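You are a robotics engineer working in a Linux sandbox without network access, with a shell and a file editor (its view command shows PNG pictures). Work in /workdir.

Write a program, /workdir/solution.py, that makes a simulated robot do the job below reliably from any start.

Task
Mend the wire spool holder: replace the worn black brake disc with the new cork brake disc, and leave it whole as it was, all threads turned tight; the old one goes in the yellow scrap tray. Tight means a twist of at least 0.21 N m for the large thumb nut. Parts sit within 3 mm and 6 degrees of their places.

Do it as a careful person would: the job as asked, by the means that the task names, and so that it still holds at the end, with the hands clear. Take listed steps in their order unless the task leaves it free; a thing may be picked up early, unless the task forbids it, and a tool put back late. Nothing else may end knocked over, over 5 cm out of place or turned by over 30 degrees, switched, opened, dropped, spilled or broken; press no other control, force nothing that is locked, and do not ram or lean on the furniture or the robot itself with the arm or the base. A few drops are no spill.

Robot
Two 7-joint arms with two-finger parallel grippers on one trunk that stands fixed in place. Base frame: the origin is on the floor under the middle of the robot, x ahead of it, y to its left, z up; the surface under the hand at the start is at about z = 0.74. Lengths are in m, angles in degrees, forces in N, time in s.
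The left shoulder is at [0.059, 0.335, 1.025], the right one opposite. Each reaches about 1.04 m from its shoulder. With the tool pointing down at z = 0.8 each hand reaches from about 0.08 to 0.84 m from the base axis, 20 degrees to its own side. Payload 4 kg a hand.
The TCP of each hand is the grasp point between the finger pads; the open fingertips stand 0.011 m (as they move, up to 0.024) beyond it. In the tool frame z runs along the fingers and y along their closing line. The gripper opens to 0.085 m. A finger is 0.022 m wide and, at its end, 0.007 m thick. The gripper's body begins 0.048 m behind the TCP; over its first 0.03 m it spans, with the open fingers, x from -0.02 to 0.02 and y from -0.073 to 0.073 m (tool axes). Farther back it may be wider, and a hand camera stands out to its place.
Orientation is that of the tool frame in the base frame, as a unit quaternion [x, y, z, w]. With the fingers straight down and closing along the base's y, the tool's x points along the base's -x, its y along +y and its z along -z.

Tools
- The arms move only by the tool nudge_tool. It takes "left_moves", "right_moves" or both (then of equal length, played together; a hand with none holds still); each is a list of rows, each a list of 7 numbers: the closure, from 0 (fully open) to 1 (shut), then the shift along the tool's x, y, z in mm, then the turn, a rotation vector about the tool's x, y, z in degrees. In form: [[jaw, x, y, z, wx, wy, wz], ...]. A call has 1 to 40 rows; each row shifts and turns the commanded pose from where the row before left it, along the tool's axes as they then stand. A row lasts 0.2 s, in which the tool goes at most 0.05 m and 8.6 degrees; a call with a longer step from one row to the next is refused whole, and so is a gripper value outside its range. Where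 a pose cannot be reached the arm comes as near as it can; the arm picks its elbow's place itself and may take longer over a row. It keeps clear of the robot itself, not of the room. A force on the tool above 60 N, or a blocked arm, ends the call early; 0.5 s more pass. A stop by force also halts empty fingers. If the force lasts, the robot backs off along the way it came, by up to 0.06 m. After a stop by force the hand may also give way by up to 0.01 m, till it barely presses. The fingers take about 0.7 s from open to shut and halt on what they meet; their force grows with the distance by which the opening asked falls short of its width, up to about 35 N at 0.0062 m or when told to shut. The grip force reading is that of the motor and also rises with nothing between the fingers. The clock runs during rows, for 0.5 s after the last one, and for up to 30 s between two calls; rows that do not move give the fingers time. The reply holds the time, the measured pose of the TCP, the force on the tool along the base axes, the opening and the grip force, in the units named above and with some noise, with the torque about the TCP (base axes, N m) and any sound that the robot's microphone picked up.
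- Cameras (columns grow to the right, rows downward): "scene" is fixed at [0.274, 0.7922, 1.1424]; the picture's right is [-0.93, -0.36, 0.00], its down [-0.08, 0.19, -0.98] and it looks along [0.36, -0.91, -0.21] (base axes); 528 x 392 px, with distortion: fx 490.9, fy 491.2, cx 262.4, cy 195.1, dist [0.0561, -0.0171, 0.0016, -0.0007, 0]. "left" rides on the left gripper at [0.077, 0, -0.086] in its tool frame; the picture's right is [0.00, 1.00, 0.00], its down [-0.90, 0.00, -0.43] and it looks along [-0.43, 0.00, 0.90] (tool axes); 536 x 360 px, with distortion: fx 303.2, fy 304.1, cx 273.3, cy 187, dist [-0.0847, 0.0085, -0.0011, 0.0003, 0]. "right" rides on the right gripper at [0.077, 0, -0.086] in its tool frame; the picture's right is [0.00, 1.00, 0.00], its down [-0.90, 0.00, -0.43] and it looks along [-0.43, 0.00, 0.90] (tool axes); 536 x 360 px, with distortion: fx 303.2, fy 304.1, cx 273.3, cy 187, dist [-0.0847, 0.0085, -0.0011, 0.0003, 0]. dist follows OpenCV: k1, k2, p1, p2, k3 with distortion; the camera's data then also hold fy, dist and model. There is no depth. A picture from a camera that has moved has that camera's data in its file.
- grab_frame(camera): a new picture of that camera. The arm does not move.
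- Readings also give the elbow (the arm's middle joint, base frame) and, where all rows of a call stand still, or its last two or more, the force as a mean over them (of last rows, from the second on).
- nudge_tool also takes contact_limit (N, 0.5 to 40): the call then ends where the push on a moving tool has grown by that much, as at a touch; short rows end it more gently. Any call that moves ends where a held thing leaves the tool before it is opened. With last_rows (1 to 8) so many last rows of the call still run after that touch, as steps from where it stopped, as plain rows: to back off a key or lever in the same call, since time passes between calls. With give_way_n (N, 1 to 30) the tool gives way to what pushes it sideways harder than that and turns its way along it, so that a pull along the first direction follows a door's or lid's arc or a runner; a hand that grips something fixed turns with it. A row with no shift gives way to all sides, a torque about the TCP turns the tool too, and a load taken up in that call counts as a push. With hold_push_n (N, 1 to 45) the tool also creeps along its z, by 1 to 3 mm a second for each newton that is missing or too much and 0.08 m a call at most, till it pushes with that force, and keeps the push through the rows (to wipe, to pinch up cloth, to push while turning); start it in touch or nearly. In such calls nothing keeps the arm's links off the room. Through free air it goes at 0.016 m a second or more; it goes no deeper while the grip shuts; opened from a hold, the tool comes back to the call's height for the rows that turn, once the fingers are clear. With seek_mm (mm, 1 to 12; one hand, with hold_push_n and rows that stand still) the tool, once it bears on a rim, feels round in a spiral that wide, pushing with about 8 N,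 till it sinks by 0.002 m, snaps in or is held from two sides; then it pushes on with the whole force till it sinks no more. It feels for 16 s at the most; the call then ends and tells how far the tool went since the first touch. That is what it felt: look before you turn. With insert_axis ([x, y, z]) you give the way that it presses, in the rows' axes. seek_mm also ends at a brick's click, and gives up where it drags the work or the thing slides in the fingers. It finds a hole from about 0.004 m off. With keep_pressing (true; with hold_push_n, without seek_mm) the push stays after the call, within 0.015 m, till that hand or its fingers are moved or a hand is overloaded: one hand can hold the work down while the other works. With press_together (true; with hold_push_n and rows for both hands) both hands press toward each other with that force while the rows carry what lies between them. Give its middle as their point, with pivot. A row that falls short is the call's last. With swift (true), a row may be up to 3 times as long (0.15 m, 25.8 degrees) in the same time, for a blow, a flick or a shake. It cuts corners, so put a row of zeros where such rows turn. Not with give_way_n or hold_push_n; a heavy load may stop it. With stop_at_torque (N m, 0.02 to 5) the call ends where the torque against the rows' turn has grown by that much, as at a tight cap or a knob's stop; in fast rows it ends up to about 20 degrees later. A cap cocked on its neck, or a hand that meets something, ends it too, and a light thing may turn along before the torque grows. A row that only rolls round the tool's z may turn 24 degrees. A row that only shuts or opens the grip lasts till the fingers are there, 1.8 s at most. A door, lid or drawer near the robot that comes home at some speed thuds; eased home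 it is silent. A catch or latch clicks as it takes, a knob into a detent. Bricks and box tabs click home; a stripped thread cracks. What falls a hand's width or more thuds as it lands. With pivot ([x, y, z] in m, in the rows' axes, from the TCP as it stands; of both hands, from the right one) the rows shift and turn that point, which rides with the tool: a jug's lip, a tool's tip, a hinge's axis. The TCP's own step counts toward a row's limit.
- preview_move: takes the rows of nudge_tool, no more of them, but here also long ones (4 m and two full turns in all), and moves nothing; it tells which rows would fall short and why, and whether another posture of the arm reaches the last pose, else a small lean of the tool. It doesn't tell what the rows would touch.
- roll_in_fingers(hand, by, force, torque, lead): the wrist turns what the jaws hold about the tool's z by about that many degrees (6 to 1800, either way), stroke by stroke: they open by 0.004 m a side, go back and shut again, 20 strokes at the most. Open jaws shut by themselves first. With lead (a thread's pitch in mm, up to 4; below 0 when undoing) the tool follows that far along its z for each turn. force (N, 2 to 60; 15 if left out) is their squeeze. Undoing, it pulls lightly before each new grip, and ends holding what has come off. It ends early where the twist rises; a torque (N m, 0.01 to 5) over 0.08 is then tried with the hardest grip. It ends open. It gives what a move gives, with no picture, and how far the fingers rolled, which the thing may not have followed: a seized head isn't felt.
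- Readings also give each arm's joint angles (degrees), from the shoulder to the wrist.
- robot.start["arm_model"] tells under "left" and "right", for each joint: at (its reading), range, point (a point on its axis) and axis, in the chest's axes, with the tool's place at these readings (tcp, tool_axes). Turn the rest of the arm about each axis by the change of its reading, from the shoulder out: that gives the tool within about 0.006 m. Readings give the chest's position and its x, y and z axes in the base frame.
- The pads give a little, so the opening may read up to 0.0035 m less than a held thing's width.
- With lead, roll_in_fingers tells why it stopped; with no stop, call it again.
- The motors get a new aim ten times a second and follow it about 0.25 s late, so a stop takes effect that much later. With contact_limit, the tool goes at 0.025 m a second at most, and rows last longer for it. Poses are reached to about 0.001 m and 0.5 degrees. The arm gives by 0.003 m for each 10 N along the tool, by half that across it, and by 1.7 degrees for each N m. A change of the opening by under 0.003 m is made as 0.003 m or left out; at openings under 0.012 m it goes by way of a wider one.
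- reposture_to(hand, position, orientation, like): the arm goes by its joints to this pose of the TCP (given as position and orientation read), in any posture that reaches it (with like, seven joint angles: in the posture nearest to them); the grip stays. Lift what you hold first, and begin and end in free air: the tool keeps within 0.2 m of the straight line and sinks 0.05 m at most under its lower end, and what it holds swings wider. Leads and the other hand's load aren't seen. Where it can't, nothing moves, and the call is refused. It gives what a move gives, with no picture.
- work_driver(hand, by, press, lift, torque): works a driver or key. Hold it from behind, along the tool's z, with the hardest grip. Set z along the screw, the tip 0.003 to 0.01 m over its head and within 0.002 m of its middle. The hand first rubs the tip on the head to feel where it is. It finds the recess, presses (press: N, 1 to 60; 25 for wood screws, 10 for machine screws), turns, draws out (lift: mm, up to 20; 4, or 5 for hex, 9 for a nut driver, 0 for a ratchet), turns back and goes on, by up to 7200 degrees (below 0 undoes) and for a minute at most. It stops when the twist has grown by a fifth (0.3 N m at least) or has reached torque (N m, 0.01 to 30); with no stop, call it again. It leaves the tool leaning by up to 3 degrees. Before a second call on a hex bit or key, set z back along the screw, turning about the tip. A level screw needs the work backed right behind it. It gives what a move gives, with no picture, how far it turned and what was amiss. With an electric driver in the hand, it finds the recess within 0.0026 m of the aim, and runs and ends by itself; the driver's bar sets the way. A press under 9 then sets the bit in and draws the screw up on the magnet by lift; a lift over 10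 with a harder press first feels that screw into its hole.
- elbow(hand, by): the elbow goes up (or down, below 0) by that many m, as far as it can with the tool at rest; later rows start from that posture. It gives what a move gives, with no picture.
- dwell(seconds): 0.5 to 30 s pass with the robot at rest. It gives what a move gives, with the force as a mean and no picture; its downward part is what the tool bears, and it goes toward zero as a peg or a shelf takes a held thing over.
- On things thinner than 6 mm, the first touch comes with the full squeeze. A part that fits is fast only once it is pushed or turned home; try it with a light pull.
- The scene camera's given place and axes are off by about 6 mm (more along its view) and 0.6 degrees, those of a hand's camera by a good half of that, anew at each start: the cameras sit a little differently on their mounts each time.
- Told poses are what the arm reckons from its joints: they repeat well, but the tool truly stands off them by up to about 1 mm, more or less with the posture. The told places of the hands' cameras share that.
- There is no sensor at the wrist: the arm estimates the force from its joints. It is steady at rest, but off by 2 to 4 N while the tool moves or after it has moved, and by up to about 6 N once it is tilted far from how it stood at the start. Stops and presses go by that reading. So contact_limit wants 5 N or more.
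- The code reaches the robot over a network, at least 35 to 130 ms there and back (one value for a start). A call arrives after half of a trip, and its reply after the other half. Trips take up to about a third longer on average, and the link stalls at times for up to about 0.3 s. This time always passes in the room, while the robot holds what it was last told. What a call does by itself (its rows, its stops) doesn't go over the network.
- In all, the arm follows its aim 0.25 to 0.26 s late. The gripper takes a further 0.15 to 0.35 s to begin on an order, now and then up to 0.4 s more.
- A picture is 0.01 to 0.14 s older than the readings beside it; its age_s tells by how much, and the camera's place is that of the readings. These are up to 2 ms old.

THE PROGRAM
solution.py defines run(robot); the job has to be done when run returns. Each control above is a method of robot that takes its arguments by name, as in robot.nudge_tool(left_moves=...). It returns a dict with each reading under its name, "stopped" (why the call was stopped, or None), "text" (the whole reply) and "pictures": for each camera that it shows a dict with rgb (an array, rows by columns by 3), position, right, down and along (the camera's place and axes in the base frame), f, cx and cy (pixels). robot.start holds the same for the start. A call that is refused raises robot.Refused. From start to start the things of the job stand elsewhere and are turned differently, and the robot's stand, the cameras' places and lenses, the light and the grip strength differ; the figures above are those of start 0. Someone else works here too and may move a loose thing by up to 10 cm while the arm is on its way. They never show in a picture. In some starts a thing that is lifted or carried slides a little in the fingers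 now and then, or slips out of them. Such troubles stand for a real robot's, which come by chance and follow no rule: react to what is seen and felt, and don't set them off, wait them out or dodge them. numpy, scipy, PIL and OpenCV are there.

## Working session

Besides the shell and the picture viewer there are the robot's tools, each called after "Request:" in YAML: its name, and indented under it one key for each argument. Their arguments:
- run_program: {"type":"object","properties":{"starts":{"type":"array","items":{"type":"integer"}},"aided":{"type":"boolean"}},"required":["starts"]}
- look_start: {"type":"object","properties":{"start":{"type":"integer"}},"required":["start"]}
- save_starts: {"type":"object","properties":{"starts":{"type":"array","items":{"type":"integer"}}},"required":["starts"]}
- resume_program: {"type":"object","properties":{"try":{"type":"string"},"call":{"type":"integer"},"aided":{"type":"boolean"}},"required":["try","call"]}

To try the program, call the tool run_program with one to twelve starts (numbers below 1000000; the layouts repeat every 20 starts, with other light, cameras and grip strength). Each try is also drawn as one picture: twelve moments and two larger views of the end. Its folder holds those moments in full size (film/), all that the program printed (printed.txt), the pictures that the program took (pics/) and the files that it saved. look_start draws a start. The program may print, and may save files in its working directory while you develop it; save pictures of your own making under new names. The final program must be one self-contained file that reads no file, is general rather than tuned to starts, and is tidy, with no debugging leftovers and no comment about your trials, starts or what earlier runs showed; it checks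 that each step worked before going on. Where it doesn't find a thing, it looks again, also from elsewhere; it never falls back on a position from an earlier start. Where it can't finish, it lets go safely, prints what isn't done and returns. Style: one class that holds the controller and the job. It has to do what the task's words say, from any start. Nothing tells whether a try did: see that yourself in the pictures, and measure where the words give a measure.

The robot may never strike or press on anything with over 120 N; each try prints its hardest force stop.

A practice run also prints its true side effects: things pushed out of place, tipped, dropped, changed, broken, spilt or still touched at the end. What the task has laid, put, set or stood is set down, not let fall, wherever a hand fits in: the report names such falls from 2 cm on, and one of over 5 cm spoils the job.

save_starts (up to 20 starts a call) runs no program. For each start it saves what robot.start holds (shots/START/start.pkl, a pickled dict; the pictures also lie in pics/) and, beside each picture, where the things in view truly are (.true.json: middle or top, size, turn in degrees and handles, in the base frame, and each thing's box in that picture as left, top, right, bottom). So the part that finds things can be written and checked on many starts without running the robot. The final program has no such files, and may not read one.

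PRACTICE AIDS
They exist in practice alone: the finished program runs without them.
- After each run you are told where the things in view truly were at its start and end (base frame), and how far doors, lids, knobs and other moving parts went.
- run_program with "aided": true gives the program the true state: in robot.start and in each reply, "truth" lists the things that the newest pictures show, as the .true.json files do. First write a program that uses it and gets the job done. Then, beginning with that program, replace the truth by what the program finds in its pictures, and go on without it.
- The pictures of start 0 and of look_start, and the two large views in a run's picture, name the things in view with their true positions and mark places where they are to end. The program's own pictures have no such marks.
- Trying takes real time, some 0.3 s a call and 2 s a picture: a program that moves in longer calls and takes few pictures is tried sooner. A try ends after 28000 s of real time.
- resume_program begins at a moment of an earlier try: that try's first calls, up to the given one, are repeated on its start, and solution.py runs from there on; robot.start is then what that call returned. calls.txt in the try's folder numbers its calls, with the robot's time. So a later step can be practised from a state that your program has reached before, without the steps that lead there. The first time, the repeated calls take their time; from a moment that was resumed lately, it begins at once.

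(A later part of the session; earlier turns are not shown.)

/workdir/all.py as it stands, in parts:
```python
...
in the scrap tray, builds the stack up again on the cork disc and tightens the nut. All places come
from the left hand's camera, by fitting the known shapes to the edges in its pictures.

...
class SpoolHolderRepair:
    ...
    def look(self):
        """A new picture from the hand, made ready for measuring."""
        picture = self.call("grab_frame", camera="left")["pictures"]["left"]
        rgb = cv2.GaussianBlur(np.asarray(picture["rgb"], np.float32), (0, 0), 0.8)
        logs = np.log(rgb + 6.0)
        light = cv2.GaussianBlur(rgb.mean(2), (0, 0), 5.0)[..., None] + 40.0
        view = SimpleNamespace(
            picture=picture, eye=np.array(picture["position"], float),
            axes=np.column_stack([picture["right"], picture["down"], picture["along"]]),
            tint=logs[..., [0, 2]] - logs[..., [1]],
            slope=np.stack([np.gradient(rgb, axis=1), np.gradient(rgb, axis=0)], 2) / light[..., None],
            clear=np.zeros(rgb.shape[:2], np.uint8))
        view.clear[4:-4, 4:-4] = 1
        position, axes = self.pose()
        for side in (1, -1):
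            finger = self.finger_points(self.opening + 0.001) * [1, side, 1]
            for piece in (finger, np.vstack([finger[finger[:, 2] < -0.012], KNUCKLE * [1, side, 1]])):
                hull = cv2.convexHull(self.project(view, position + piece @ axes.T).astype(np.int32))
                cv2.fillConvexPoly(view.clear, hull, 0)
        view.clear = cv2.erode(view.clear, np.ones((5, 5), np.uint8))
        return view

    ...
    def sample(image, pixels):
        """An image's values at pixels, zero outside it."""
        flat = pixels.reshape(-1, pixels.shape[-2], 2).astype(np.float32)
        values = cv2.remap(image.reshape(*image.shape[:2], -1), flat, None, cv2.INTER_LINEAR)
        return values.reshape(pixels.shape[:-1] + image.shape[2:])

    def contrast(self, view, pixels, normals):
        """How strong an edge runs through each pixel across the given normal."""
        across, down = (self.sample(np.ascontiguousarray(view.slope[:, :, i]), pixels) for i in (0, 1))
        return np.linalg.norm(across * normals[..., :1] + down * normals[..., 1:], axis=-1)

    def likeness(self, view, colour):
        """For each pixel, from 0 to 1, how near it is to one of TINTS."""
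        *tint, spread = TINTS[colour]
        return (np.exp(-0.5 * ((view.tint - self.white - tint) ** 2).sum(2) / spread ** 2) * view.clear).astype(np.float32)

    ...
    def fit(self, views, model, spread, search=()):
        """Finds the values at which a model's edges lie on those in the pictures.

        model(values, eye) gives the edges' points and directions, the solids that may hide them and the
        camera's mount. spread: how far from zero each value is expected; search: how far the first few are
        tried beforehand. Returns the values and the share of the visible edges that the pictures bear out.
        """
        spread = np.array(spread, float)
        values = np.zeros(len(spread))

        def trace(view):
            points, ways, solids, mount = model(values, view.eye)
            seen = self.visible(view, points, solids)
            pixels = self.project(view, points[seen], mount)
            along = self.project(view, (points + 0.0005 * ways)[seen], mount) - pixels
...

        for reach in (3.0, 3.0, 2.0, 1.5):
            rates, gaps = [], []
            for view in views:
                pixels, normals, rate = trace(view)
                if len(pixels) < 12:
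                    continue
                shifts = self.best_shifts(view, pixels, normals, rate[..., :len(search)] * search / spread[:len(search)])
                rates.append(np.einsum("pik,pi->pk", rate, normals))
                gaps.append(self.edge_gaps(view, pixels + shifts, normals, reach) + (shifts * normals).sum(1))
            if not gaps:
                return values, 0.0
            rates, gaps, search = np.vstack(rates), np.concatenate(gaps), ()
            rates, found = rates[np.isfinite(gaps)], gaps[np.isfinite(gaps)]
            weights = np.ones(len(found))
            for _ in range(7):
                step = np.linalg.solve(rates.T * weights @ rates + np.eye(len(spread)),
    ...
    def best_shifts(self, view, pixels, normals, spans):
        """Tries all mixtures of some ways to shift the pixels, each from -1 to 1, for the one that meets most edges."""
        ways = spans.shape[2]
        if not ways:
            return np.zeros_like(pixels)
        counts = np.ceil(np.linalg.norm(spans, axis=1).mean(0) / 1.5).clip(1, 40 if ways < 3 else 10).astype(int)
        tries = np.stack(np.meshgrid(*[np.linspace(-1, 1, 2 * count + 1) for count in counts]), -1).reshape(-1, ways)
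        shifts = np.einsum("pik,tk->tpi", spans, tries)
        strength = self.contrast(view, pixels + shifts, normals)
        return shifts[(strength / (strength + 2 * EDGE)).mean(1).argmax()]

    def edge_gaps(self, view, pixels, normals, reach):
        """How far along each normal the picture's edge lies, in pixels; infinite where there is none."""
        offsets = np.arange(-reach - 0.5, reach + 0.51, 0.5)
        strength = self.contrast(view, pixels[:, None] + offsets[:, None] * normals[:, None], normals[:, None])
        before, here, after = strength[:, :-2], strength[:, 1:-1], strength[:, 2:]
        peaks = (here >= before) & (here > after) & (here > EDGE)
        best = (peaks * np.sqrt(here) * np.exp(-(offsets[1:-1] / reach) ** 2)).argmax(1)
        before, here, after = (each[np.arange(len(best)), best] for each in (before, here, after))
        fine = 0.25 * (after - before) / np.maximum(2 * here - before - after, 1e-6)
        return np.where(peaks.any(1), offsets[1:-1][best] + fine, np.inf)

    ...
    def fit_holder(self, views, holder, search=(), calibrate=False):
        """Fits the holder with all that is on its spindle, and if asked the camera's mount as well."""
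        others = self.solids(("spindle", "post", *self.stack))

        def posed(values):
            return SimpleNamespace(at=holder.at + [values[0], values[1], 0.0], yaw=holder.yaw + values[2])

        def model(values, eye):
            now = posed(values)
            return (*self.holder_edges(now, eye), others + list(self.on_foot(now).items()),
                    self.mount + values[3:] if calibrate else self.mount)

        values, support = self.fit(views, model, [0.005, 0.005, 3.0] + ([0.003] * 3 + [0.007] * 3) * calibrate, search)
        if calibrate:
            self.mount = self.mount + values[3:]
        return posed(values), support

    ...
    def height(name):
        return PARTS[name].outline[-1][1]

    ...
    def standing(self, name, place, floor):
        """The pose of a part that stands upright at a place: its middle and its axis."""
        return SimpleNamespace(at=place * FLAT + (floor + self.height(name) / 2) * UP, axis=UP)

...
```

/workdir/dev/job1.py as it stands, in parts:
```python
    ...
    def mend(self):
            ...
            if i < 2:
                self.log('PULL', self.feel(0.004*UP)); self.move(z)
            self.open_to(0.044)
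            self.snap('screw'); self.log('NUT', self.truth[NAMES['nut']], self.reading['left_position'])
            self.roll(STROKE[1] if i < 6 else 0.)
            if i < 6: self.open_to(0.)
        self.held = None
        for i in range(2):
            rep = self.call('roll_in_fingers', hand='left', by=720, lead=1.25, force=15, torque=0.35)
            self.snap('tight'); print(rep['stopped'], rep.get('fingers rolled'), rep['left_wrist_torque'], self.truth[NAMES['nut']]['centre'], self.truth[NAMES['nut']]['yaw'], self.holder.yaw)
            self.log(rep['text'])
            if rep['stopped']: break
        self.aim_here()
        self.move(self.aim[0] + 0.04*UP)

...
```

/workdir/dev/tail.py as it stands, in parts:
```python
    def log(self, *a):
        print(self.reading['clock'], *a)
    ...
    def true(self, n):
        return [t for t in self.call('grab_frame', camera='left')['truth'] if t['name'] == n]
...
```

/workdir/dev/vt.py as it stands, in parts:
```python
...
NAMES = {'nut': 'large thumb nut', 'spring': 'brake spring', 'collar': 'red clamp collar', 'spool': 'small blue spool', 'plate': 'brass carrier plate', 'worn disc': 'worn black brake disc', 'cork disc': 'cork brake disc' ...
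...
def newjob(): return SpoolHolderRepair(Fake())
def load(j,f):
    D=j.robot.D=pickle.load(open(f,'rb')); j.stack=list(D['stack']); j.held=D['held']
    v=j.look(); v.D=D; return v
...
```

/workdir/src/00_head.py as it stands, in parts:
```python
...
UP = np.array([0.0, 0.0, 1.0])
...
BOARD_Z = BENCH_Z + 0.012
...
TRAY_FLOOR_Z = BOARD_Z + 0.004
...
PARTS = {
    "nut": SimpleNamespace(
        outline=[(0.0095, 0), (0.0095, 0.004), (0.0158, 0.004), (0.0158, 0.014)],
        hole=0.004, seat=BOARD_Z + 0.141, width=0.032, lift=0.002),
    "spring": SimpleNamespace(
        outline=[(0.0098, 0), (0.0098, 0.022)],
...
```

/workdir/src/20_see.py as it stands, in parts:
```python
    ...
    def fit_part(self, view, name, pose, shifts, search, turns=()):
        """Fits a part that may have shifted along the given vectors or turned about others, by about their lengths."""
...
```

```bash
cd /workdir/dev && cat > v4.py <<'E'
from vt import *
import collections
cal=pickle.load(open('cal.pkl','rb')); S=collections.defaultdict(list)
a=np.linspace(0,2*np.pi,60,endpoint=False); ring=np.column_stack([np.cos(a),np.sin(a),0*a]); tan=np.cross(UP,ring)
for d in cal:
  if 'start8' in d: continue
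  for f in sorted(glob.glob(d+'/p*_open_*.pkl')+glob.glob(d+'/p*_put_*.pkl')+glob.glob(d+'/p*_hover_*.pkl')):
    if '16/' in f and 'cork' in f: continue
    j=newjob(); j.holder,j.mount=cal[d]; v=load(j,f); D=v.D
    n=[n for n in NAMES if n.split()[0]==f[:-4].split('_')[-1]][0]
    p=j.standing(n,np.array(D['truth'][NAMES[n]]['centre']),TRAY_FLOOR_Z if 'worn' in n else BOARD_Z)
    p,s=j.fit_part(v,n,p,np.eye(3)[:2]*.005,(1,1)); o=[]
    ro,h=PARTS[n].outline[-1 if n!='collar' else -2]
    for r,hh in ((ro,h),(PARTS[n].hole,j.height(n))):
        q=j.fit([v],lambda x,eye:(p.at+[x[1],x[2],hh-j.height(n)/2]+ring*(r+x[0]),tan,[],j.mount),[.001,.001,.001]); o+=[(r+q[0][0])*1000,q[0][1]*1000,q[0][2]*1000]
    S[n].append(o)
for n in S: print(n.ljust(10),len(S[n]),np.median(S[n],0),np.std(S[n],0))
E
python3 v4.py; grep -n "" ../runs/010_start14/log.txt | sed -n 1,12p | cut -c1-200; python3 - <<'E'
import pickle
for t in ('p005_c1','p006_c2','p007_c3','p008_c4'):
    D=pickle.load(open(f'/workdir/runs/010_start14/{t}.pkl','rb')); print(D['rep']['left_position'],D['rep']['left_orientation'],D['pic']['age_s'],D['pic']['position'])
E
```

```text
nut        5 [15.84 -0.02 -0.01  4.01  0.02  0.  ] [0.03 0.01 0.01 0.05 0.01 0.01]
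spring     5 [ 9.44 -0.21 -0.08  7.74 -0.2  -0.04] [0.06 0.13 0.13 0.06 0.14 0.09]
collar     5 [18.9  -0.01  0.04  5.4   0.02  0.11] [0.06 0.02 0.03 0.05 0.04 0.05]
spool      5 [26.84  0.02  0.09  5.33  0.03 -0.01] [0.03 0.05 0.07 0.05 0.04 0.09]
plate      7 [26.96 -0.01  0.05  5.32  0.02  0.05] [0.02 0.03 0.   0.04 0.03 0.03]
worn disc  3 [24.91 -0.07 -0.    5.49  0.09  0.04] [0.06 0.02 0.05 0.02 0.02 0.04]
cork disc  4 [24.83  0.   -0.04  5.42  0.03 -0.02] [0.02 0.02 0.04 0.01 0.01 0.02]
1:2.3 nudge_tool 0 [0.3894, 0.2447, 1.1419] F [-0.3, -0.2, 0.6] T [-0.04, -0.13, -0.16] w 0.0853 [-47  16 -80  84  16  93 148] 
2:5.3 reposture_to 0 [0.4998, 0.2002, 1.0998] F [-0.9, 0.5, -0.5] T [0.05, 0.17, -0.13] w 0.0853 [ -2  23 -30  71  11  89 154] 
3:6.9 nudge_tool 5 [0.5224, 0.3617, 1.0505] F [-1.7, -0.3, 0.2] T [0.07, -0.07, -0.27] w 0.0853 [-16  16 -20  88  12  68 144] 
4:8.9 nudge_tool 7 [0.5219, 0.1108, 1.0497] F [0.2, -0.2, -1.2] T [0.2, -0.05, -0.13] w 0.0853 [  9  22 -31  84  22  66 136] 
5:13.0 nudge_tool 16 [0.5829, 0.2314, 0.9609] F [-0.1, 1.6, -0.5] T [0.01, -0.14, 0.12] w 0.0853 [-32  48 -28  82 -36  70 118] 
6:15.2 nudge_tool 8 [0.5828, 0.1614, 0.9505] F [-0.8, 0.4, -1.1] T [0.04, -0.03, 0.07] w 0.0853 [15 37 -5 72  4 71 70] 
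7:17.2 nudge_tool 6 [0.5822, 0.1605, 0.95] F [0.1, -0.6, 0.8] T [0.16, 0.11, -0.05] w 0.0853 [ 50  50  69  74 -46  85   5] 
8:20.2 nudge_tool 9 [0.582, 0.162, 0.9498] F [-2.2, 1.9, -0.3] T [-0.2, -0.24, -0.09] w 0.0853 [-12  54 -69  71  49  85 119] 
9:21.7 nudge_tool 1 [0.5823, 0.1611, 0.9507] F [-0.5, 0.5, -0.2] T [0.05, 0.07, -0.06] w 0.0443 [-12  53 -69  71  49  85 119]  ('right_mean force', [-0.4, -0.35, 0.28])
10:22.5 nudge_tool 1 [0.583, 0.1611, 0.9187] F [-1.3, -0.4, 0.3] T [0.13, 0.09, -0.18] w 0.0443 [-12  55 -67  74  50  82 118] 
11:23.6 nudge_tool 2 [0.5815, 0.1609, 0.918] F [-1.2, -0.2, -0.9] T [0.18, -0.04, -0.2] w 0.0443 [-12  55 -67  74  50  81 118] 
12:24.6 nudge_tool 2 [0.5818, 0.1613, 0.9182] F [-0.6, -0.3, 0.8] T [0.12, 0.07, -0.26] w 0.0443 [-12  55 -67  74  50  81 118] 
[0.5829, 0.2314, 0.9609] [-0.626, 0.629, -0.325, -0.326] 0.086 [0.5833 0.2584 1.0722]
[0.5828, 0.1614, 0.9505] [0.707, -0.707, 0.0, -0.002] 0.092 [0.5827 0.0839 1.0358]
[0.5822, 0.1605, 0.95] [0.996, 0.085, 0.0, -0.001] 0.075 [0.6584 0.1741 1.0357]
[0.582, 0.162, 0.9498] [-0.087, 0.996, 0.002, 0.002] 0.076 [0.5064 0.1488 1.035 ]
```

```bash
cd /workdir && cat > src/00_head.py <<'E'
"""Replace the worn brake disc of a wire spool holder.

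The left arm undoes the thumb nut, lays the parts of the stack out on the board, puts the worn disc
in the scrap tray, builds the stack up again on the cork disc and tightens the nut. All places come
from the left hand's camera, by fitting the known shapes to the edges in its pictures.

Lengths are in m and angles in degrees. The tool's orientation is a heading (where the camera's side
of the hand faces, about the base's z) and a tilt (how far the fingers lean that way from straight down).
"""
from types import SimpleNamespace

import cv2
import numpy as np
from scipy.spatial.transform import Rotation

UP = np.array([0.0, 0.0, 1.0])
FLAT = np.array([1.0, 1.0, 0.0])
SIDEWAYS = np.eye(3)[:2]

# The workplace.
BENCH_Z = 0.740
BOARD_Z = BENCH_Z + 0.012
TRAY_HALF = np.array([0.06, 0.05])
TRAY_FLOOR_Z = BOARD_Z + 0.004
TRAY_RIM_Z = BOARD_Z + 0.024
FOOT_HALF = np.array([0.0748, 0.0646])
FOOT_Z = BOARD_Z + 0.020
FOOT_BEVEL = 0.003
POST_AT = np.array([0.060, 0.050])
POST_Z = BOARD_Z + 0.115
SHOULDER_Z = BOARD_Z + 0.135
TIP_Z = BOARD_Z + 0.158
PITCH = 0.00125
THREAD_TURNS = 6.0
TWISTS = (0.35, 0.35, 0.30, 0.30, 0.26, 0.26)       # N m, asked in turn until the nut bears one twice

# Round things. outline: (radius, height) from the underside up; seat: the underside's height on the
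# holder; width: what the fingers close on; lift: the least height of the fingers over the underside.
PARTS = {
    "nut": SimpleNamespace(
        outline=[(0.0095, 0), (0.0095, 0.004), (0.01585, 0.004), (0.01585, 0.014)],
        hole=0.004, seat=BOARD_Z + 0.141, width=0.032, lift=0.002),
    "spring": SimpleNamespace(
        outline=[(0.0095, 0), (0.0095, 0.022)],
        hole=0.0078, seat=BOARD_Z + 0.119, width=0.019, lift=0.002),
    "collar": SimpleNamespace(
        outline=[(0.0189, 0), (0.0189, 0.0085), (0.010, 0.014)],
        hole=0.0054, seat=BOARD_Z + 0.105, width=0.038, lift=0.001),
    "spool": SimpleNamespace(
        outline=[(0.0269, 0), (0.0269, 0.004), (0.025, 0.004), (0.025, 0.048), (0.0269, 0.048), (0.0269, 0.052)],
        hole=0.0054, seat=BOARD_Z + 0.053, width=0.054, lift=0.002),
    "plate": SimpleNamespace(
        outline=[(0.027, 0), (0.027, 0.009)],
        hole=0.0054, seat=BOARD_Z + 0.044, width=0.054, lift=0.001),
    "worn disc": SimpleNamespace(
        outline=[(0.0249, 0), (0.0249, 0.008)],
        hole=0.0054, seat=BOARD_Z + 0.036, width=0.050, lift=0.001),
    "cork disc": SimpleNamespace(
        outline=[(0.0249, 0), (0.0249, 0.008)],
        hole=0.0054, seat=BOARD_Z + 0.036, width=0.050, lift=0.001),
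    "spindle": SimpleNamespace(
        outline=[(0.018, 0), (0.018, 0.016), (0.005, 0.016), (0.005, 0.114),
                 (0.004, 0.115), (0.004, 0.137), (0.0029, 0.138)],
        hole=0, seat=FOOT_Z),
    "post": SimpleNamespace(outline=[(0.0025, 0), (0.0025, 0.075)], hole=0, seat=FOOT_Z),
}
MENDED = ["cork disc", "plate", "spool", "collar", "spring", "nut"]
ONE_WAY_UP = ("nut", "collar")

# Colours as log(red / green) and log(blue / green), less those of the board, and how much they vary.
TINTS = {
    "board": (0.0, 0.0, 0.05), "bench": (-0.33, 0.02, 0.08), "foot": (-0.17, 0.24, 0.06),
    "tray": (0.17, -0.98, 0.2), "nut": (0.06, -0.5, 0.13), "spring": (-0.05, 0.14, 0.06),
    "collar": (0.9, 0.1, 0.25), "spool": (-0.47, 0.72, 0.2), "plate": (0.02, -0.43, 0.14),
    "worn disc": (-0.04, 0.15, 0.07), "cork disc": (0.33, -0.45, 0.12),
}
CELL = 0.002
GRID = np.stack(np.meshgrid(np.arange(0.15, 1.0, CELL), np.arange(-0.55, 0.8, CELL), [0.0]), -1)[:, :, 0]
EDGE = 0.03             # the least contrast that counts as an edge
BORNE_OUT = 0.45        # the share of a shape's edges that a picture has to show

# The hand.
FULL_OPENING = 0.0855
PAD_HALF = 0.011
KNUCKLE = np.array([[x, y, z] for x in (-0.02, 0.02) for y, z in ((0.06, -0.065), (0.008, -0.08))])
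PLAY = 0.012            # how much wider than a part the fingers open round it
SLANT = 55.0            # the tilt at which the spindle passes in front of the hand and its camera
TRAY_SLANT = 42.0       # the tilt at which the fingers' links clear the tray's rim
TILTS = (-45.0, 65.0)   # the tilts at which the hand clears the board
HOME_HEADING = -90.0
STROKE = (-170.0, 110.0)
HOME_JOINTS = [0, 25, -25, 65, 10, 90, 150]
OVER_Z = TIP_Z + 0.04
LOOKOUT_Z = 1.09
LOOKOUTS = [(0.48, 0.18, -180.0, 0.0), (0.36, 0.05, -180.0, 0.0), (0.5, -0.05, -150.0, -10.0), (0.42, 0.42, -180.0, 0.0),
            (0.55, 0.3, -90.0, 25.0), (0.6, 0.1, -90.0, 10.0), (0.62, 0.12, 0.0, 35.0)]
STILL = [0.0] * 6
MOST_SETBACKS = 12


class SpoolHolderRepair:
    """The controller of the arms and the job. A step that does not work raises RuntimeError."""

    def __init__(self, robot):
        self.robot = robot
        self.reading = dict(robot.start)
        self.aim = self.pose()
        self.heading, self.tilt, self.jaw = -180.0, 0.0, 0.0
        self.mount = np.zeros(6)        # how far the camera sits from its told place: shift and turn
        self.white = None               # the board's colour in this light
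        self.holder = self.board = self.tray = None
        self.stack = ["worn disc"] + MENDED[1:]
        self.loose = {}                 # the parts off the spindle, as last seen
        self.fallen = set()             # those of them that may lie anywhere and any way up
        self.held = None                # the part in the fingers, in the tool's frame
        self.tight = False
E
cat > src/10_arm.py <<'E'

    # ---------------------------------------------------------------- the arm

    @staticmethod
    def level(heading):
        return np.array([np.cos(np.radians(heading)), np.sin(np.radians(heading)), 0.0])

    @staticmethod
    def heading_of(way):
        return (np.degrees(np.arctan2(way[1], way[0])) + 210.0) % 360.0 - 210.0

    def axes(self, heading, tilt):
        ahead, lean = self.level(heading), np.radians(tilt)
        x = ahead * np.cos(lean) + UP * np.sin(lean)
        z = ahead * np.sin(lean) - UP * np.cos(lean)
        return np.column_stack([x, np.cross(z, x), z])

    def call(self, control, **arguments):
        try:
            reply = getattr(self.robot, control)(**arguments)
        except self.robot.Refused as refusal:
            raise RuntimeError(f"{control} was refused: {refusal}") from refusal
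        self.reading.update(reply)
        if self.held and (self.opening < PARTS[self.held.name].width - 0.007 or "left the tool" in (reply.get("stopped") or "")):
            name, pose, self.held = self.held.name, self.in_hand(), None
            self.aim_here()
            self.miss(name, pose.at, f"the {name} slipped out of the fingers")
        return reply

    def pose(self, hand="left"):
        return (np.array(self.reading[hand + "_position"], float),
                Rotation.from_quat(self.reading[hand + "_orientation"]).as_matrix())

    @property
    def opening(self):
        return self.reading["left_gripper_width"]

    @staticmethod
    def rows_between(start, end, jaw):
        shift = end[0] - start[0]
        spin = Rotation.from_matrix(start[1].T @ end[1]).as_rotvec()
        count = int(max(1, np.ceil(np.linalg.norm(shift) / 0.045), np.ceil(np.degrees(np.linalg.norm(spin)) / 8.0)))
        rows = []
        for i in range(count):
            now = start[1] @ Rotation.from_rotvec(spin * i / count).as_matrix()
            rows.append([float(v) for v in (jaw, *(now.T @ shift * 1000 / count), *np.degrees(spin / count))])
        return rows

    def play(self, rows, hand="left", **options):
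        """Plays rows of any number; returns why they were stopped, or None."""
        for first in range(0, len(rows), 40):
            stopped = self.call("nudge_tool", **{hand + "_moves": rows[first:first + 40]}, **options)["stopped"]
            if stopped:
                return stopped
        return None

    def move(self, position, heading=None, tilt=None, step=0.035, **options):
        """Moves in a straight line; returns whether the tool got there."""
        heading = self.heading if heading is None else heading
        tilt = self.tilt if tilt is None else tilt
        start, position = self.aim[0], np.array(position, float)
        count = int(max(1, np.ceil(np.linalg.norm(position - start) / step),
                        np.ceil(np.hypot(heading - self.heading, tilt - self.tilt) / 7.5)))
        rows, last = [], self.aim
        for share in np.arange(1, count + 1) / count:
            now = (start + share * (position - start),
                   self.axes(self.heading + share * (heading - self.heading), self.tilt + share * (tilt - self.tilt)))
            rows += self.rows_between(last, now, self.jaw)
            last = now
        stopped = self.play(rows, **options)
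        self.aim, self.heading, self.tilt = last, heading, tilt
        if stopped or np.linalg.norm(self.pose()[0] - position) > 0.006 or self.askew() > 4.0:
            self.aim_here()
            return False
        return True

    def askew(self):
        return np.degrees(Rotation.from_matrix(self.pose()[1].T @ self.aim[1]).magnitude())

    def aim_here(self):
        """Takes the measured pose for the commanded one, as the robot does after a stop."""
        self.aim = self.pose()
        axes = self.aim[1]
        self.heading = self.heading_of(np.cross(UP, axes[:, 1]))
        self.tilt = np.degrees(np.arctan2(axes[:, 2] @ self.level(self.heading), -axes[2, 2]))

    def settle(self, lever=(0.0, 0.0, 0.0)):
        """Corrects what the arm is short of its aim, judged at a point given in the tool's frame."""
        goal = self.aim[0] + self.aim[1] @ lever
        for _ in range(4):
            position, axes = self.pose()
            short, askew = goal - position - axes @ lever, self.askew() > 0.7
            if np.linalg.norm(short * [1.0, 1.0, 0.6]) < 0.0004 and not askew:
                return
            end = self.aim if askew else (position + 0.8 * short, axes)
            if self.play(self.rows_between((position, axes), end, self.jaw) + [[self.jaw] + STILL]):
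                self.aim_here()
                return

    def feel(self, rise, limit=7.0):
        """Moves slowly straight up or down until something pushes back; returns how far the tool went."""
        line, before = (self.aim, self.heading, self.tilt), self.pose()[0][2]
        if not self.move(self.aim[0] + rise * UP, step=0.005, contact_limit=limit):
            (start, axes), here = line[0], self.aim[0]
            if np.linalg.norm((here - start) * FLAT) < 0.003:
                self.aim, self.heading, self.tilt = (start * FLAT + here[2] * UP, axes), *line[1:]
        return abs(self.pose()[0][2] - before)

    def creep_to(self, z, limit=7.0):
        """Moves slowly up or down to a height that should be free to reach."""
        for _ in range(2):
            self.feel(z - self.aim[0][2], limit)
            if abs(self.pose()[0][2] - z) < 0.003:
                return
        raise RuntimeError("something is in the hand's way")

    def set_jaw(self, opening):
        self.jaw = float(np.clip(1.0 - opening / FULL_OPENING, 0.0, 1.0))

    def open_to(self, opening):
        self.set_jaw(opening)
        self.play([[self.jaw] + STILL])

    def roll(self, heading, pitch=0.0):
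        """Turns the upright tool quickly about its own axis, along a thread; returns by how much it turned."""
        before, count = self.heading, int(abs(heading - self.heading) / 23.0) + 1
        rise = pitch * (heading - before) / 360
        row = [self.jaw, 0.0, 0.0, float(-1000 * rise / count), 0.0, 0.0, float((before - heading) / count)]
        stopped = self.play([row] * count + [[self.jaw] + STILL])
        turned = self.aim[1] @ Rotation.from_euler("z", before - heading, degrees=True).as_matrix()
        self.aim, self.heading = (self.aim[0] + rise * UP, turned), heading
        if stopped or self.askew() > 4.0:
            self.aim_here()
        return abs(self.heading - before)

    def go_home(self):
        """Rises over everything and takes the arm's plain posture at the first lookout."""
        x, y, heading, tilt = LOOKOUTS[0]
        self.move(self.aim[0] * FLAT + max(self.aim[0][2], OVER_Z) * UP)
        self.move((self.aim[0] + 0.4 * ([x, y, 0.0] - self.aim[0])) * FLAT + (LOOKOUT_Z + 0.03) * UP)
        self.call("reposture_to", hand="left", position=[x, y, LOOKOUT_Z], like=HOME_JOINTS,
                  orientation=Rotation.from_matrix(self.axes(heading, tilt)).as_quat().tolist())
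        self.aim_here()

    def wrist_flipped(self):
        return self.reading["left_joint angles"][5] < 0
E
cat > src/15_shapes.py <<'E'

    # ---------------------------------------------------------------- shapes

    @staticmethod
    def height(name):
        return PARTS[name].outline[-1][1]

    @staticmethod
    def radius(name):
        return max(radius for radius, _ in PARTS[name].outline)

    def depth(self, name, axis):
        """How far a part reaches below its middle."""
        lean = np.hypot(axis[0], axis[1])
        return max(radius * lean - (height - self.height(name) / 2) * axis[2] for radius, height in PARTS[name].outline)

    def resting(self, name, place, floor, axis=UP):
        """The pose, a middle and an axis, of a part that rests on a floor."""
        return SimpleNamespace(at=place * FLAT + (floor + self.depth(name, axis)) * UP, axis=axis)

    def seated(self, name):
        return self.resting(name, self.holder.at, PARTS[name].seat)

    def in_hand(self):
        position, axes = self.pose()
        return SimpleNamespace(at=position + axes @ self.held.at, axis=axes @ self.held.axis)

    @staticmethod
    def apart(first, second):
        return np.linalg.norm((first.at - second.at) * FLAT)

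    @staticmethod
    def lean(pose):
        return np.degrees(np.arccos(np.clip(pose.axis[2], -1.0, 1.0)))

    def local(self, frame, points):
        ahead = self.level(frame.yaw)
        return (points - frame.at) @ np.column_stack([ahead, np.cross(UP, ahead)])

    def world(self, frame, spots):
        ahead = self.level(frame.yaw)
        return frame.at + np.asarray(spots) @ np.array([ahead, np.cross(UP, ahead)])

    def within(self, frame, half, point):
        return (np.abs(self.local(frame, point)) < half).all()

    def floor_at(self, point):
        for frame, half, z in ((self.holder, FOOT_HALF, FOOT_Z), (self.tray, TRAY_HALF, TRAY_FLOOR_Z),
                               (self.board, self.board.half, BOARD_Z)):
            if frame and self.within(frame, half, point):
                return z
        return BENCH_Z

    def behind_board(self, points):
        return self.local(self.board, points)[..., 1] - self.board.half[1]

    @staticmethod
    def circle(axis, count):
        """Unit vectors all round an axis."""
        first = np.cross(axis, [1.0, 0.0, 0.0] if abs(axis[0]) < 0.7 else [0.0, 1.0, 0.0])
        first /= np.linalg.norm(first)
        turns = np.linspace(0, 2 * np.pi, count, endpoint=False)[:, None]
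        return np.cos(turns) * first + np.sin(turns) * np.cross(axis, first)

    def part_points(self, name, pose):
        ring, middle = self.circle(pose.axis, 12), self.height(name) / 2
        return np.vstack([pose.at + (height - middle) * pose.axis + radius * ring for radius, height in PARTS[name].outline])

    @staticmethod
    def block(xs, ys, zs):
        return np.stack(np.meshgrid(xs, ys, zs), -1).reshape(-1, 3)

    @staticmethod
    def tip(opening):
        """How far the fingertips stand beyond the TCP."""
        return np.interp(opening, [0.018, 0.03, 0.04, 0.05, 0.06, 0.07, 0.085],
                         [0.0241, 0.0234, 0.0224, 0.0211, 0.019, 0.0163, 0.0111])

    def finger_points(self, opening):
        """Points over one finger and its links, in the tool's frame."""
        tip, half = self.tip(opening), opening / 2
        return np.vstack([
            self.block([-PAD_HALF, 0, PAD_HALF], [half, half + 0.008], tip - np.linspace(0, 0.036, 4)),
            *[self.block([-0.0135, 0, 0.0135], half + 0.013 + out, tip - 0.03 - out) for out in np.linspace(0, 0.018, 5)],
            self.block([-0.0195, 0, 0.0195], [half + 0.002, half + 0.013], [tip - 0.04, tip - 0.055])])

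    def hand_points(self, opening):
        """Points over the fingers, the gripper, its camera and the wrist, in the tool's frame."""
        finger, knuckle, ring = self.finger_points(opening), max(opening / 2 + 0.03, 0.06), self.circle(UP, 18)
        return np.vstack([
            finger, finger * [1, -1, 1],
            self.block([-0.02, 0, 0.02], np.linspace(-knuckle, knuckle, 11), np.linspace(-0.05, -0.096, 5)),
            self.block([-0.055, -0.04], np.linspace(-0.022, 0.022, 4), np.linspace(-0.085, -0.12, 4)),
            self.block([0.07, 0.085, 0.1], np.linspace(-0.022, 0.022, 4), [-0.085, -0.11]),
            self.block([0.06, 0.09], np.linspace(-0.045, 0.045, 7), [-0.15, -0.19]),
            *[radius * ring + z * UP for radius, z in np.linspace((0.039, -0.1), (0.052, -0.36), 14)]])

    def on_foot(self, holder):
        things = {name: self.resting(name, holder.at, PARTS[name].seat) for name in ["spindle"] + self.stack}
        things["post"] = self.resting("post", self.world(holder, POST_AT), FOOT_Z)
        return things

    def solids(self, skip=()):
        """The round things that can hide others, with their poses."""
        things = {name: pose for name, pose in self.loose.items() if name not in self.fallen}
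        if self.holder:
            things.update(self.on_foot(self.holder))
        if self.held:
            things[self.held.name] = self.in_hand()
        return {name: pose for name, pose in things.items() if name not in skip}

    def round_edges(self, name, pose, eye):
        """Points along the rims and the outline of a round thing, and the edges' directions there."""
        part, middle = PARTS[name], self.height(name) / 2
        points, ways = [], []
        for radius, height in part.outline + [(part.hole, 0), (part.hole, 2 * middle)] * (part.hole > 0):
            ring = self.circle(pose.axis, int(16 + 1500 * radius))
            points.append(pose.at + (height - middle) * pose.axis + radius * ring)
            ways.append(np.cross(pose.axis, ring))
        towards = eye - pose.at - ((eye - pose.at) @ pose.axis) * pose.axis
        distance = np.linalg.norm(towards) + 1e-9
        for (radius, low), (upper, high) in zip(part.outline, part.outline[1:]):
            if radius == upper and high - low > 0.012:
                heights = np.arange(low + 0.003, high - 0.002, 0.002)[:, None]
                cosine = min(radius / distance, 1.0)
                for sine in np.sqrt(1 - cosine ** 2) * np.array([1, -1]):
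                    out = radius * (cosine * towards + sine * np.cross(pose.axis, towards)) / distance
                    points.append(pose.at + (heights - middle) * pose.axis + out)
                    ways.append(np.tile(pose.axis, (len(heights), 1)))
        return np.vstack(points), np.vstack(ways)

    def holder_edges(self, holder, eye):
        """The same for the holder: its foot's outline and all that stands on it."""
        corners = self.world(holder, FOOT_HALF * [[1, 1], [-1, 1], [-1, -1], [1, -1], [1, 1]])
        shares, edges = np.linspace(0.07, 0.93, 30)[:, None], []
        for start, end in zip(corners, corners[1:]):
            way = (end - start) / np.linalg.norm(end - start)
            z = BOARD_Z if np.cross(way, UP) @ (eye - start) > 0 else FOOT_Z - FOOT_BEVEL
            edges.append((start + shares * (end - start) + z * UP, np.tile(way, (len(shares), 1))))
        edges += [self.round_edges(name, pose, eye) for name, pose in self.on_foot(holder).items()]
        return tuple(np.vstack(column) for column in zip(*edges))
E
cat > src/20_see.py <<'E'

    # ---------------------------------------------------------------- measuring in pictures

    def look(self):
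        """A new picture from the hand at rest, made ready for measuring."""
        self.call("dwell", seconds=0.5)
        picture = self.call("grab_frame", camera="left")["pictures"]["left"]
        rgb = cv2.GaussianBlur(np.asarray(picture["rgb"], np.float32), (0, 0), 0.8)
        logs = np.log(rgb + 6.0)
        light = cv2.GaussianBlur(rgb.mean(2), (0, 0), 5.0)[..., None] + 40.0
        view = SimpleNamespace(
            lens=picture, eye=np.array(picture["position"], float),
            axes=np.column_stack([picture["right"], picture["down"], picture["along"]]),
            tint=logs[..., [0, 2]] - logs[..., [1]],
            slopes=[np.gradient(rgb, axis=axis) / light for axis in (1, 0)],
            clear=np.zeros(rgb.shape[:2], np.uint8))
        view.clear[4:-4, 4:-4] = 1
        position, axes = self.pose()
        for side in (1, -1):
            finger = self.finger_points(self.opening + 0.001) * [1, side, 1]
            for piece in (finger, np.vstack([finger[finger[:, 2] < -0.012], KNUCKLE * [1, side, 1]])):
                hull = cv2.convexHull(self.project(view, position + piece @ axes.T).astype(np.int32))
                cv2.fillConvexPoly(view.clear, hull, 0)
        view.clear = cv2.erode(view.clear, np.ones((5, 5), np.uint8))
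        return view

    def project(self, view, points, mount=None):
        """The pixels of points; those beside or behind the camera come out beyond the picture's border."""
        mount = self.mount if mount is None else mount
        seen = ((points - view.eye) @ view.axes - mount[:3]) @ Rotation.from_rotvec(mount[3:]).as_matrix()
        depth = np.maximum(seen[..., 2], np.hypot(seen[..., 0], seen[..., 1]) / 3 + 1e-6)
        x, y = seen[..., 0] / depth, seen[..., 1] / depth
        lens, square = view.lens, np.minimum(x * x + y * y, 1.7)
        k1, k2, p1, p2, k3 = lens.get("dist", [0.0] * 5)
        bend = 1 + square * (k1 + square * (k2 + square * k3))
        return np.stack([
            lens["cx"] + lens["f"] * (x * bend + 2 * p1 * x * y + p2 * (square + 2 * x * x)),
            lens["cy"] + lens.get("fy", lens["f"]) * (y * bend + 2 * p2 * x * y + p1 * (square + 2 * y * y))], -1)

    @staticmethod
    def sample(image, pixels):
        """An image's values at pixels, zero outside it."""
        values = cv2.remap(image, pixels.reshape(-1, pixels.shape[-2], 2).astype(np.float32), None, cv2.INTER_LINEAR)
        return values.reshape(pixels.shape[:-1] + image.shape[2:])

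    def contrast(self, view, pixels, normals):
        """How strong an edge runs through each pixel across the given normal."""
        across, down = (self.sample(slope, pixels) for slope in view.slopes)
        return np.linalg.norm(across * normals[..., :1] + down * normals[..., 1:], axis=-1)

    def balance(self, view):
        """Takes the board's colour from a picture: a common one that has the bench's common beside it."""
        bins = np.arange(-1.01, 1.02, 0.02)
        counts = cv2.GaussianBlur(np.histogram2d(*view.tint[view.clear > 0].T, bins=[bins, bins])[0], (0, 0), 1.5)
        bench = np.roll(counts, -np.round(np.array(TINTS["bench"][:2]) / 0.02).astype(int), (0, 1))
        near = bins[list(np.unravel_index((counts * (bench + 0.02 * counts)).argmax(), counts.shape))] + 0.01
        self.white = np.median(view.tint[np.linalg.norm(view.tint - near, axis=2) < 0.06], axis=0)

    def likeness(self, view, colour):
        """For each pixel, from 0 to 1, how near it is to one of TINTS."""
        *tint, spread = TINTS[colour]
        near = np.exp(-0.5 * ((view.tint - self.white - tint) ** 2).sum(2) / spread ** 2)
        return (near * view.clear).astype(np.float32)

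    def mapped(self, view, colour, z):
        """The cells of GRID that show a colour, true for what lies at the height z."""
        return self.sample(self.likeness(view, colour), self.project(view, GRID + z * UP)) > 0.4

    def patches(self, cells):
        """The patches that cells of GRID form, largest first, each as the rectangle round it."""
        cells = cv2.morphologyEx(cells.astype(np.uint8), cv2.MORPH_CLOSE, np.ones((3, 3), np.uint8))
        cells = cv2.morphologyEx(cells, cv2.MORPH_OPEN, np.ones((3, 3), np.uint8))
        found = []
        for outline in cv2.findContours(cells, cv2.RETR_EXTERNAL, cv2.CHAIN_APPROX_NONE)[0]:
            corners = GRID[0, 0] + CELL * cv2.boxPoints(cv2.minAreaRect(outline)) @ SIDEWAYS
            short, long = sorted(np.diff(corners[:3], axis=0), key=np.linalg.norm)
            found.append(SimpleNamespace(
                at=corners.mean(0), yaw=self.heading_of(long) % 180.0 - 180.0,
                half=(np.linalg.norm([long, short], axis=1) + CELL) / 2, area=cv2.contourArea(outline)))
        return sorted(found, key=lambda patch: -patch.area)

    def visible(self, view, points, solids):
        rays = view.eye - points
        lengths = np.linalg.norm(rays, axis=1)[:, None]
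        shares = np.hstack([np.arange(0.001, 0.04, 0.0015) / lengths, np.linspace(0.04 / lengths, 0.97, 70)[..., 0].T])
        steps = points[:, None] + shares[..., None] * rays[:, None]
        seen = self.sample(view.clear, self.project(view, points)) > 0
        for name, pose in solids.items():
            radii, heights = np.transpose(PARTS[name].outline)
            along = (steps - pose.at) @ pose.axis
            out = np.sqrt(np.maximum(((steps - pose.at) ** 2).sum(2) - along ** 2, 0))
            wall = np.interp(along + heights[-1] / 2, heights, radii, left=0, right=0)
            seen &= ~((out < wall - 0.0001) & (out > PARTS[name].hole + 0.0001)).any(1)
        return seen

    def fit(self, views, model, spread, search=()):
        """Finds the values at which a model's edges lie on those in the pictures.

        model(values, eye) gives the edges' points and directions, the solids that may hide them and the
        camera's mount. spread: how far from zero each value is expected; search: how far the first few are
        tried beforehand. Returns the values and the share of the visible edges that the pictures bear out.
        """
        spread = np.array(spread, float)
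        values = np.zeros(len(spread))
        for reach in (3.0, 3.0, 2.0, 1.5):
            rates, gaps = [], []
            for view in views:
                points, ways, solids, mount = model(values, view.eye)
                seen = self.visible(view, points, solids)
                if seen.sum() < 12:
                    continue
                pixels = self.project(view, points[seen], mount)
                along = self.project(view, (points + 0.0005 * ways)[seen], mount) - pixels
                normals = along[:, ::-1] * [1, -1] / (np.linalg.norm(along, axis=1)[:, None] + 1e-9)
                moved = [model(values + step, view.eye) for step in np.diag(spread / 50)]
                rate = np.stack([(self.project(view, each[0][seen], each[3]) - pixels) * 50 for each in moved], -1)
                shifts = self.best_shifts(view, pixels, normals, rate[..., :len(search)] * search / spread[:len(search)])
                rates.append(np.einsum("pik,pi->pk", rate, normals))
                gaps.append(self.edge_gaps(view, pixels + shifts, normals, reach) + (shifts * normals).sum(1))
            if not gaps:
                return values, 0.0
            rates, gaps, search = np.vstack(rates), np.concatenate(gaps), ()
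            rates, found = rates[np.isfinite(gaps)], gaps[np.isfinite(gaps)]
            weights = np.ones(len(found))
            for _ in range(7):
                step = np.linalg.solve(rates.T * weights @ rates + np.eye(len(spread)),
                                       rates.T * weights @ found - values / spread)
                weights = 1 / (1 + ((found - rates @ step) / (0.3 * reach)) ** 2)
            values = values + step * spread
        return values, (np.abs(found - rates @ step) < 0.9).sum() / len(gaps)

    def best_shifts(self, view, pixels, normals, spans):
        """Tries the mixtures of some ways to shift the pixels, each from -1 to 1, for the one that meets most edges."""
        ways = spans.shape[2]
        if not ways:
            return np.zeros_like(pixels)
        counts = np.ceil(np.linalg.norm(spans, axis=1).mean(0) / 1.5).clip(1, 40 if ways < 3 else 10).astype(int)
        tries = np.stack(np.meshgrid(*[np.linspace(-1, 1, 2 * count + 1) for count in counts]), -1).reshape(-1, ways)
        shifts = np.einsum("pik,tk->tpi", spans, tries)
        strength = self.contrast(view, pixels + shifts, normals)
        return shifts[(strength / (strength + 2 * EDGE)).mean(1).argmax()]

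    def edge_gaps(self, view, pixels, normals, reach):
        """How far along each normal the picture's edge lies, in pixels; infinite where there is none."""
        offsets = np.arange(-reach - 0.5, reach + 0.51, 0.5)
        strength = self.contrast(view, pixels[:, None] + offsets[:, None] * normals[:, None], normals[:, None])
        before, here, after = strength[:, :-2], strength[:, 1:-1], strength[:, 2:]
        peaks = (here >= before) & (here > after) & (here > EDGE)
        best = (peaks * np.sqrt(here) * np.exp(-(offsets[1:-1] / reach) ** 2)).argmax(1)
        before, here, after = (each[np.arange(len(best)), best] for each in (before, here, after))
        fine = 0.25 * (after - before) / np.maximum(2 * here - before - after, 1e-6)
        return np.where(peaks.any(1), offsets[1:-1][best] + fine, np.inf)

    def fit_part(self, view, name, pose, shifts, search=(), turns=()):
        """Fits a part that may have shifted along some vectors and turned about others, by about their lengths."""
        others, count = self.solids((name,)), len(shifts)

        def posed(values):
            turn = Rotation.from_rotvec(values[count:] @ np.reshape(turns, (-1, 3)))
            return SimpleNamespace(at=pose.at + values[:count] @ shifts, axis=turn.apply(pose.axis))

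        def model(values, eye):
            now = posed(values)
            return *self.round_edges(name, now, eye), {**others, name: now}, self.mount

        values, support = self.fit([view], model, np.ones(count + len(turns)), search)
        found = posed(values)
        found.support = support
        return found

    def fit_holder(self, views, place, yaw, search=(), with_mount=False):
        """Fits the holder with all that is on its spindle, and if asked the camera's mount as well."""
        others = self.solids(("spindle", "post", *self.stack))

        def posed(values):
            return SimpleNamespace(at=place + values[:2] @ SIDEWAYS, yaw=yaw + values[2],
                                   mount=self.mount + values[3:] if with_mount else self.mount)

        def model(values, eye):
            now = posed(values)
            return *self.holder_edges(now, eye), {**others, **self.on_foot(now)}, now.mount

        values, support = self.fit(views, model, [0.005, 0.005, 3.0] + ([0.003] * 3 + [0.007] * 3) * with_mount, search)
        found = posed(values)
        found.support = support
        return found

    def shows(self, view, name, pose):
        """Whether a fitted part is borne out by its edges and, if it stands, by the colour of its top."""
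        if pose.support < BORNE_OUT or self.lean(pose) > 45:
            return pose.support >= BORNE_OUT
        radius = (2 * PARTS[name].outline[-1][0] + PARTS[name].hole) / 3
        points = pose.at + self.height(name) / 2 * pose.axis + radius * self.circle(pose.axis, 36)
        points = points[self.visible(view, points, self.solids((name,)))]
        return len(points) > 5 and self.sample(self.likeness(view, name), self.project(view, points)).mean() > 0.2

    # ---------------------------------------------------------------- finding things

    def find_holder(self, view):
        for patch in self.patches(self.mapped(view, "foot", FOOT_Z)):
            if np.abs(patch.half - FOOT_HALF).max() < 0.025:
                holder = max((self.fit_holder([view], patch.at, patch.yaw + turn, (0.015, 0.015, 4.0))
                              for turn in (0, 90, 180, 270)), key=lambda each: each.support)
                if holder.support > BORNE_OUT:
                    return holder
        return None

    def find_tray(self, view):
        for patch in self.patches(self.mapped(view, "tray", (BOARD_Z + TRAY_RIM_Z) / 2)):
            if (patch.half > TRAY_HALF - 0.005).all() and (patch.half < TRAY_HALF + 0.02).all():
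                return patch
        return None

    def map_board(self, views):
        """Finds the board, and for each cell of GRID how far the bare board reaches round it."""
        cells = np.any([self.mapped(view, "board", BOARD_Z) for view in views], axis=0).astype(np.uint8)
        cells = cv2.morphologyEx(cells, cv2.MORPH_CLOSE, np.ones((5, 5), np.uint8))
        patches = self.patches(cv2.morphologyEx(cells, cv2.MORPH_OPEN, np.ones((9, 9), np.uint8)))
        if not patches:
            raise RuntimeError("the board is not in sight")
        self.board = patches[0]
        self.board.bare = CELL * cv2.distanceTransform(cells, cv2.DIST_L2, 5)

    def places_for(self, view, name):
        """Where a picture has patches that may be a part, the nearest to its last place first."""
        z, places = BOARD_Z + self.height(name), []
        size = max(self.radius(name), self.height(name) / 2)
        for patch in self.patches(self.mapped(view, name, z)):
            if 0.5 * size < patch.half[0] < 2.2 * size and self.behind_board(patch.at) < 0.05:
                ray = patch.at + z * UP - view.eye
                for floor in (FOOT_Z, TRAY_FLOOR_Z, BOARD_Z, BENCH_Z):
                    place = view.eye + ray * (floor + self.height(name) - view.eye[2]) / ray[2]
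                    if self.floor_at(place) == floor:
                        places.append(place * FLAT)
        last = self.loose.get(name, self.holder).at
        return sorted(places, key=lambda place: np.linalg.norm((place - last) * FLAT))[:6]

    def fit_any_way_up(self, view, name, place):
        """The best of all the ways in which a part can lie at about a place, upright being the likeliest."""
        floor, reach = self.floor_at(place), 1.5 + max(self.radius(name), self.height(name) / 2) / 0.005
        fits = [self.fit_part(view, name, self.resting(name, place, floor, axis), 0.005 * SIDEWAYS, (reach, reach))
                for axis in [UP] + [-UP] * (name in ONE_WAY_UP)]
        if max(fit.support for fit in fits) < 0.75:
            for lean, headings in ((20, range(0, 360, 45)), (90, range(0, 360 if name in ONE_WAY_UP else 180, 20))):
                for heading in headings:
                    axes = self.axes(heading, lean)
                    fits.append(self.fit_part(view, name, self.resting(name, place, floor, -axes[:, 2]),
                                              np.diag([0.005, 0.005, 0.001]), (reach, reach),
                                              [0.15 * axes[:, 0], (0.1 if lean < 90 else 0.01) * axes[:, 1]]))
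        return max(fits, key=lambda fit: fit.support + 0.12 * (abs(fit.axis[2]) == 1.0))

    def find_part(self, view, name):
        """The pose of a loose part in a picture, or None."""
        last = self.loose.get(name)
        if last and name not in self.fallen:
            turns = [0.1 * UP] * int(self.lean(last) > 5)
            pose = self.fit_part(view, name, last, 0.005 * SIDEWAYS, (2.0, 2.0), turns)
            if self.shows(view, name, pose):
                return pose
        for place in self.places_for(view, name):
            if name in self.fallen:
                pose = self.fit_any_way_up(view, name, place)
            else:
                upright = self.resting(name, place, self.floor_at(place))
                pose = self.fit_part(view, name, upright, 0.005 * SIDEWAYS, (3.0, 3.0))
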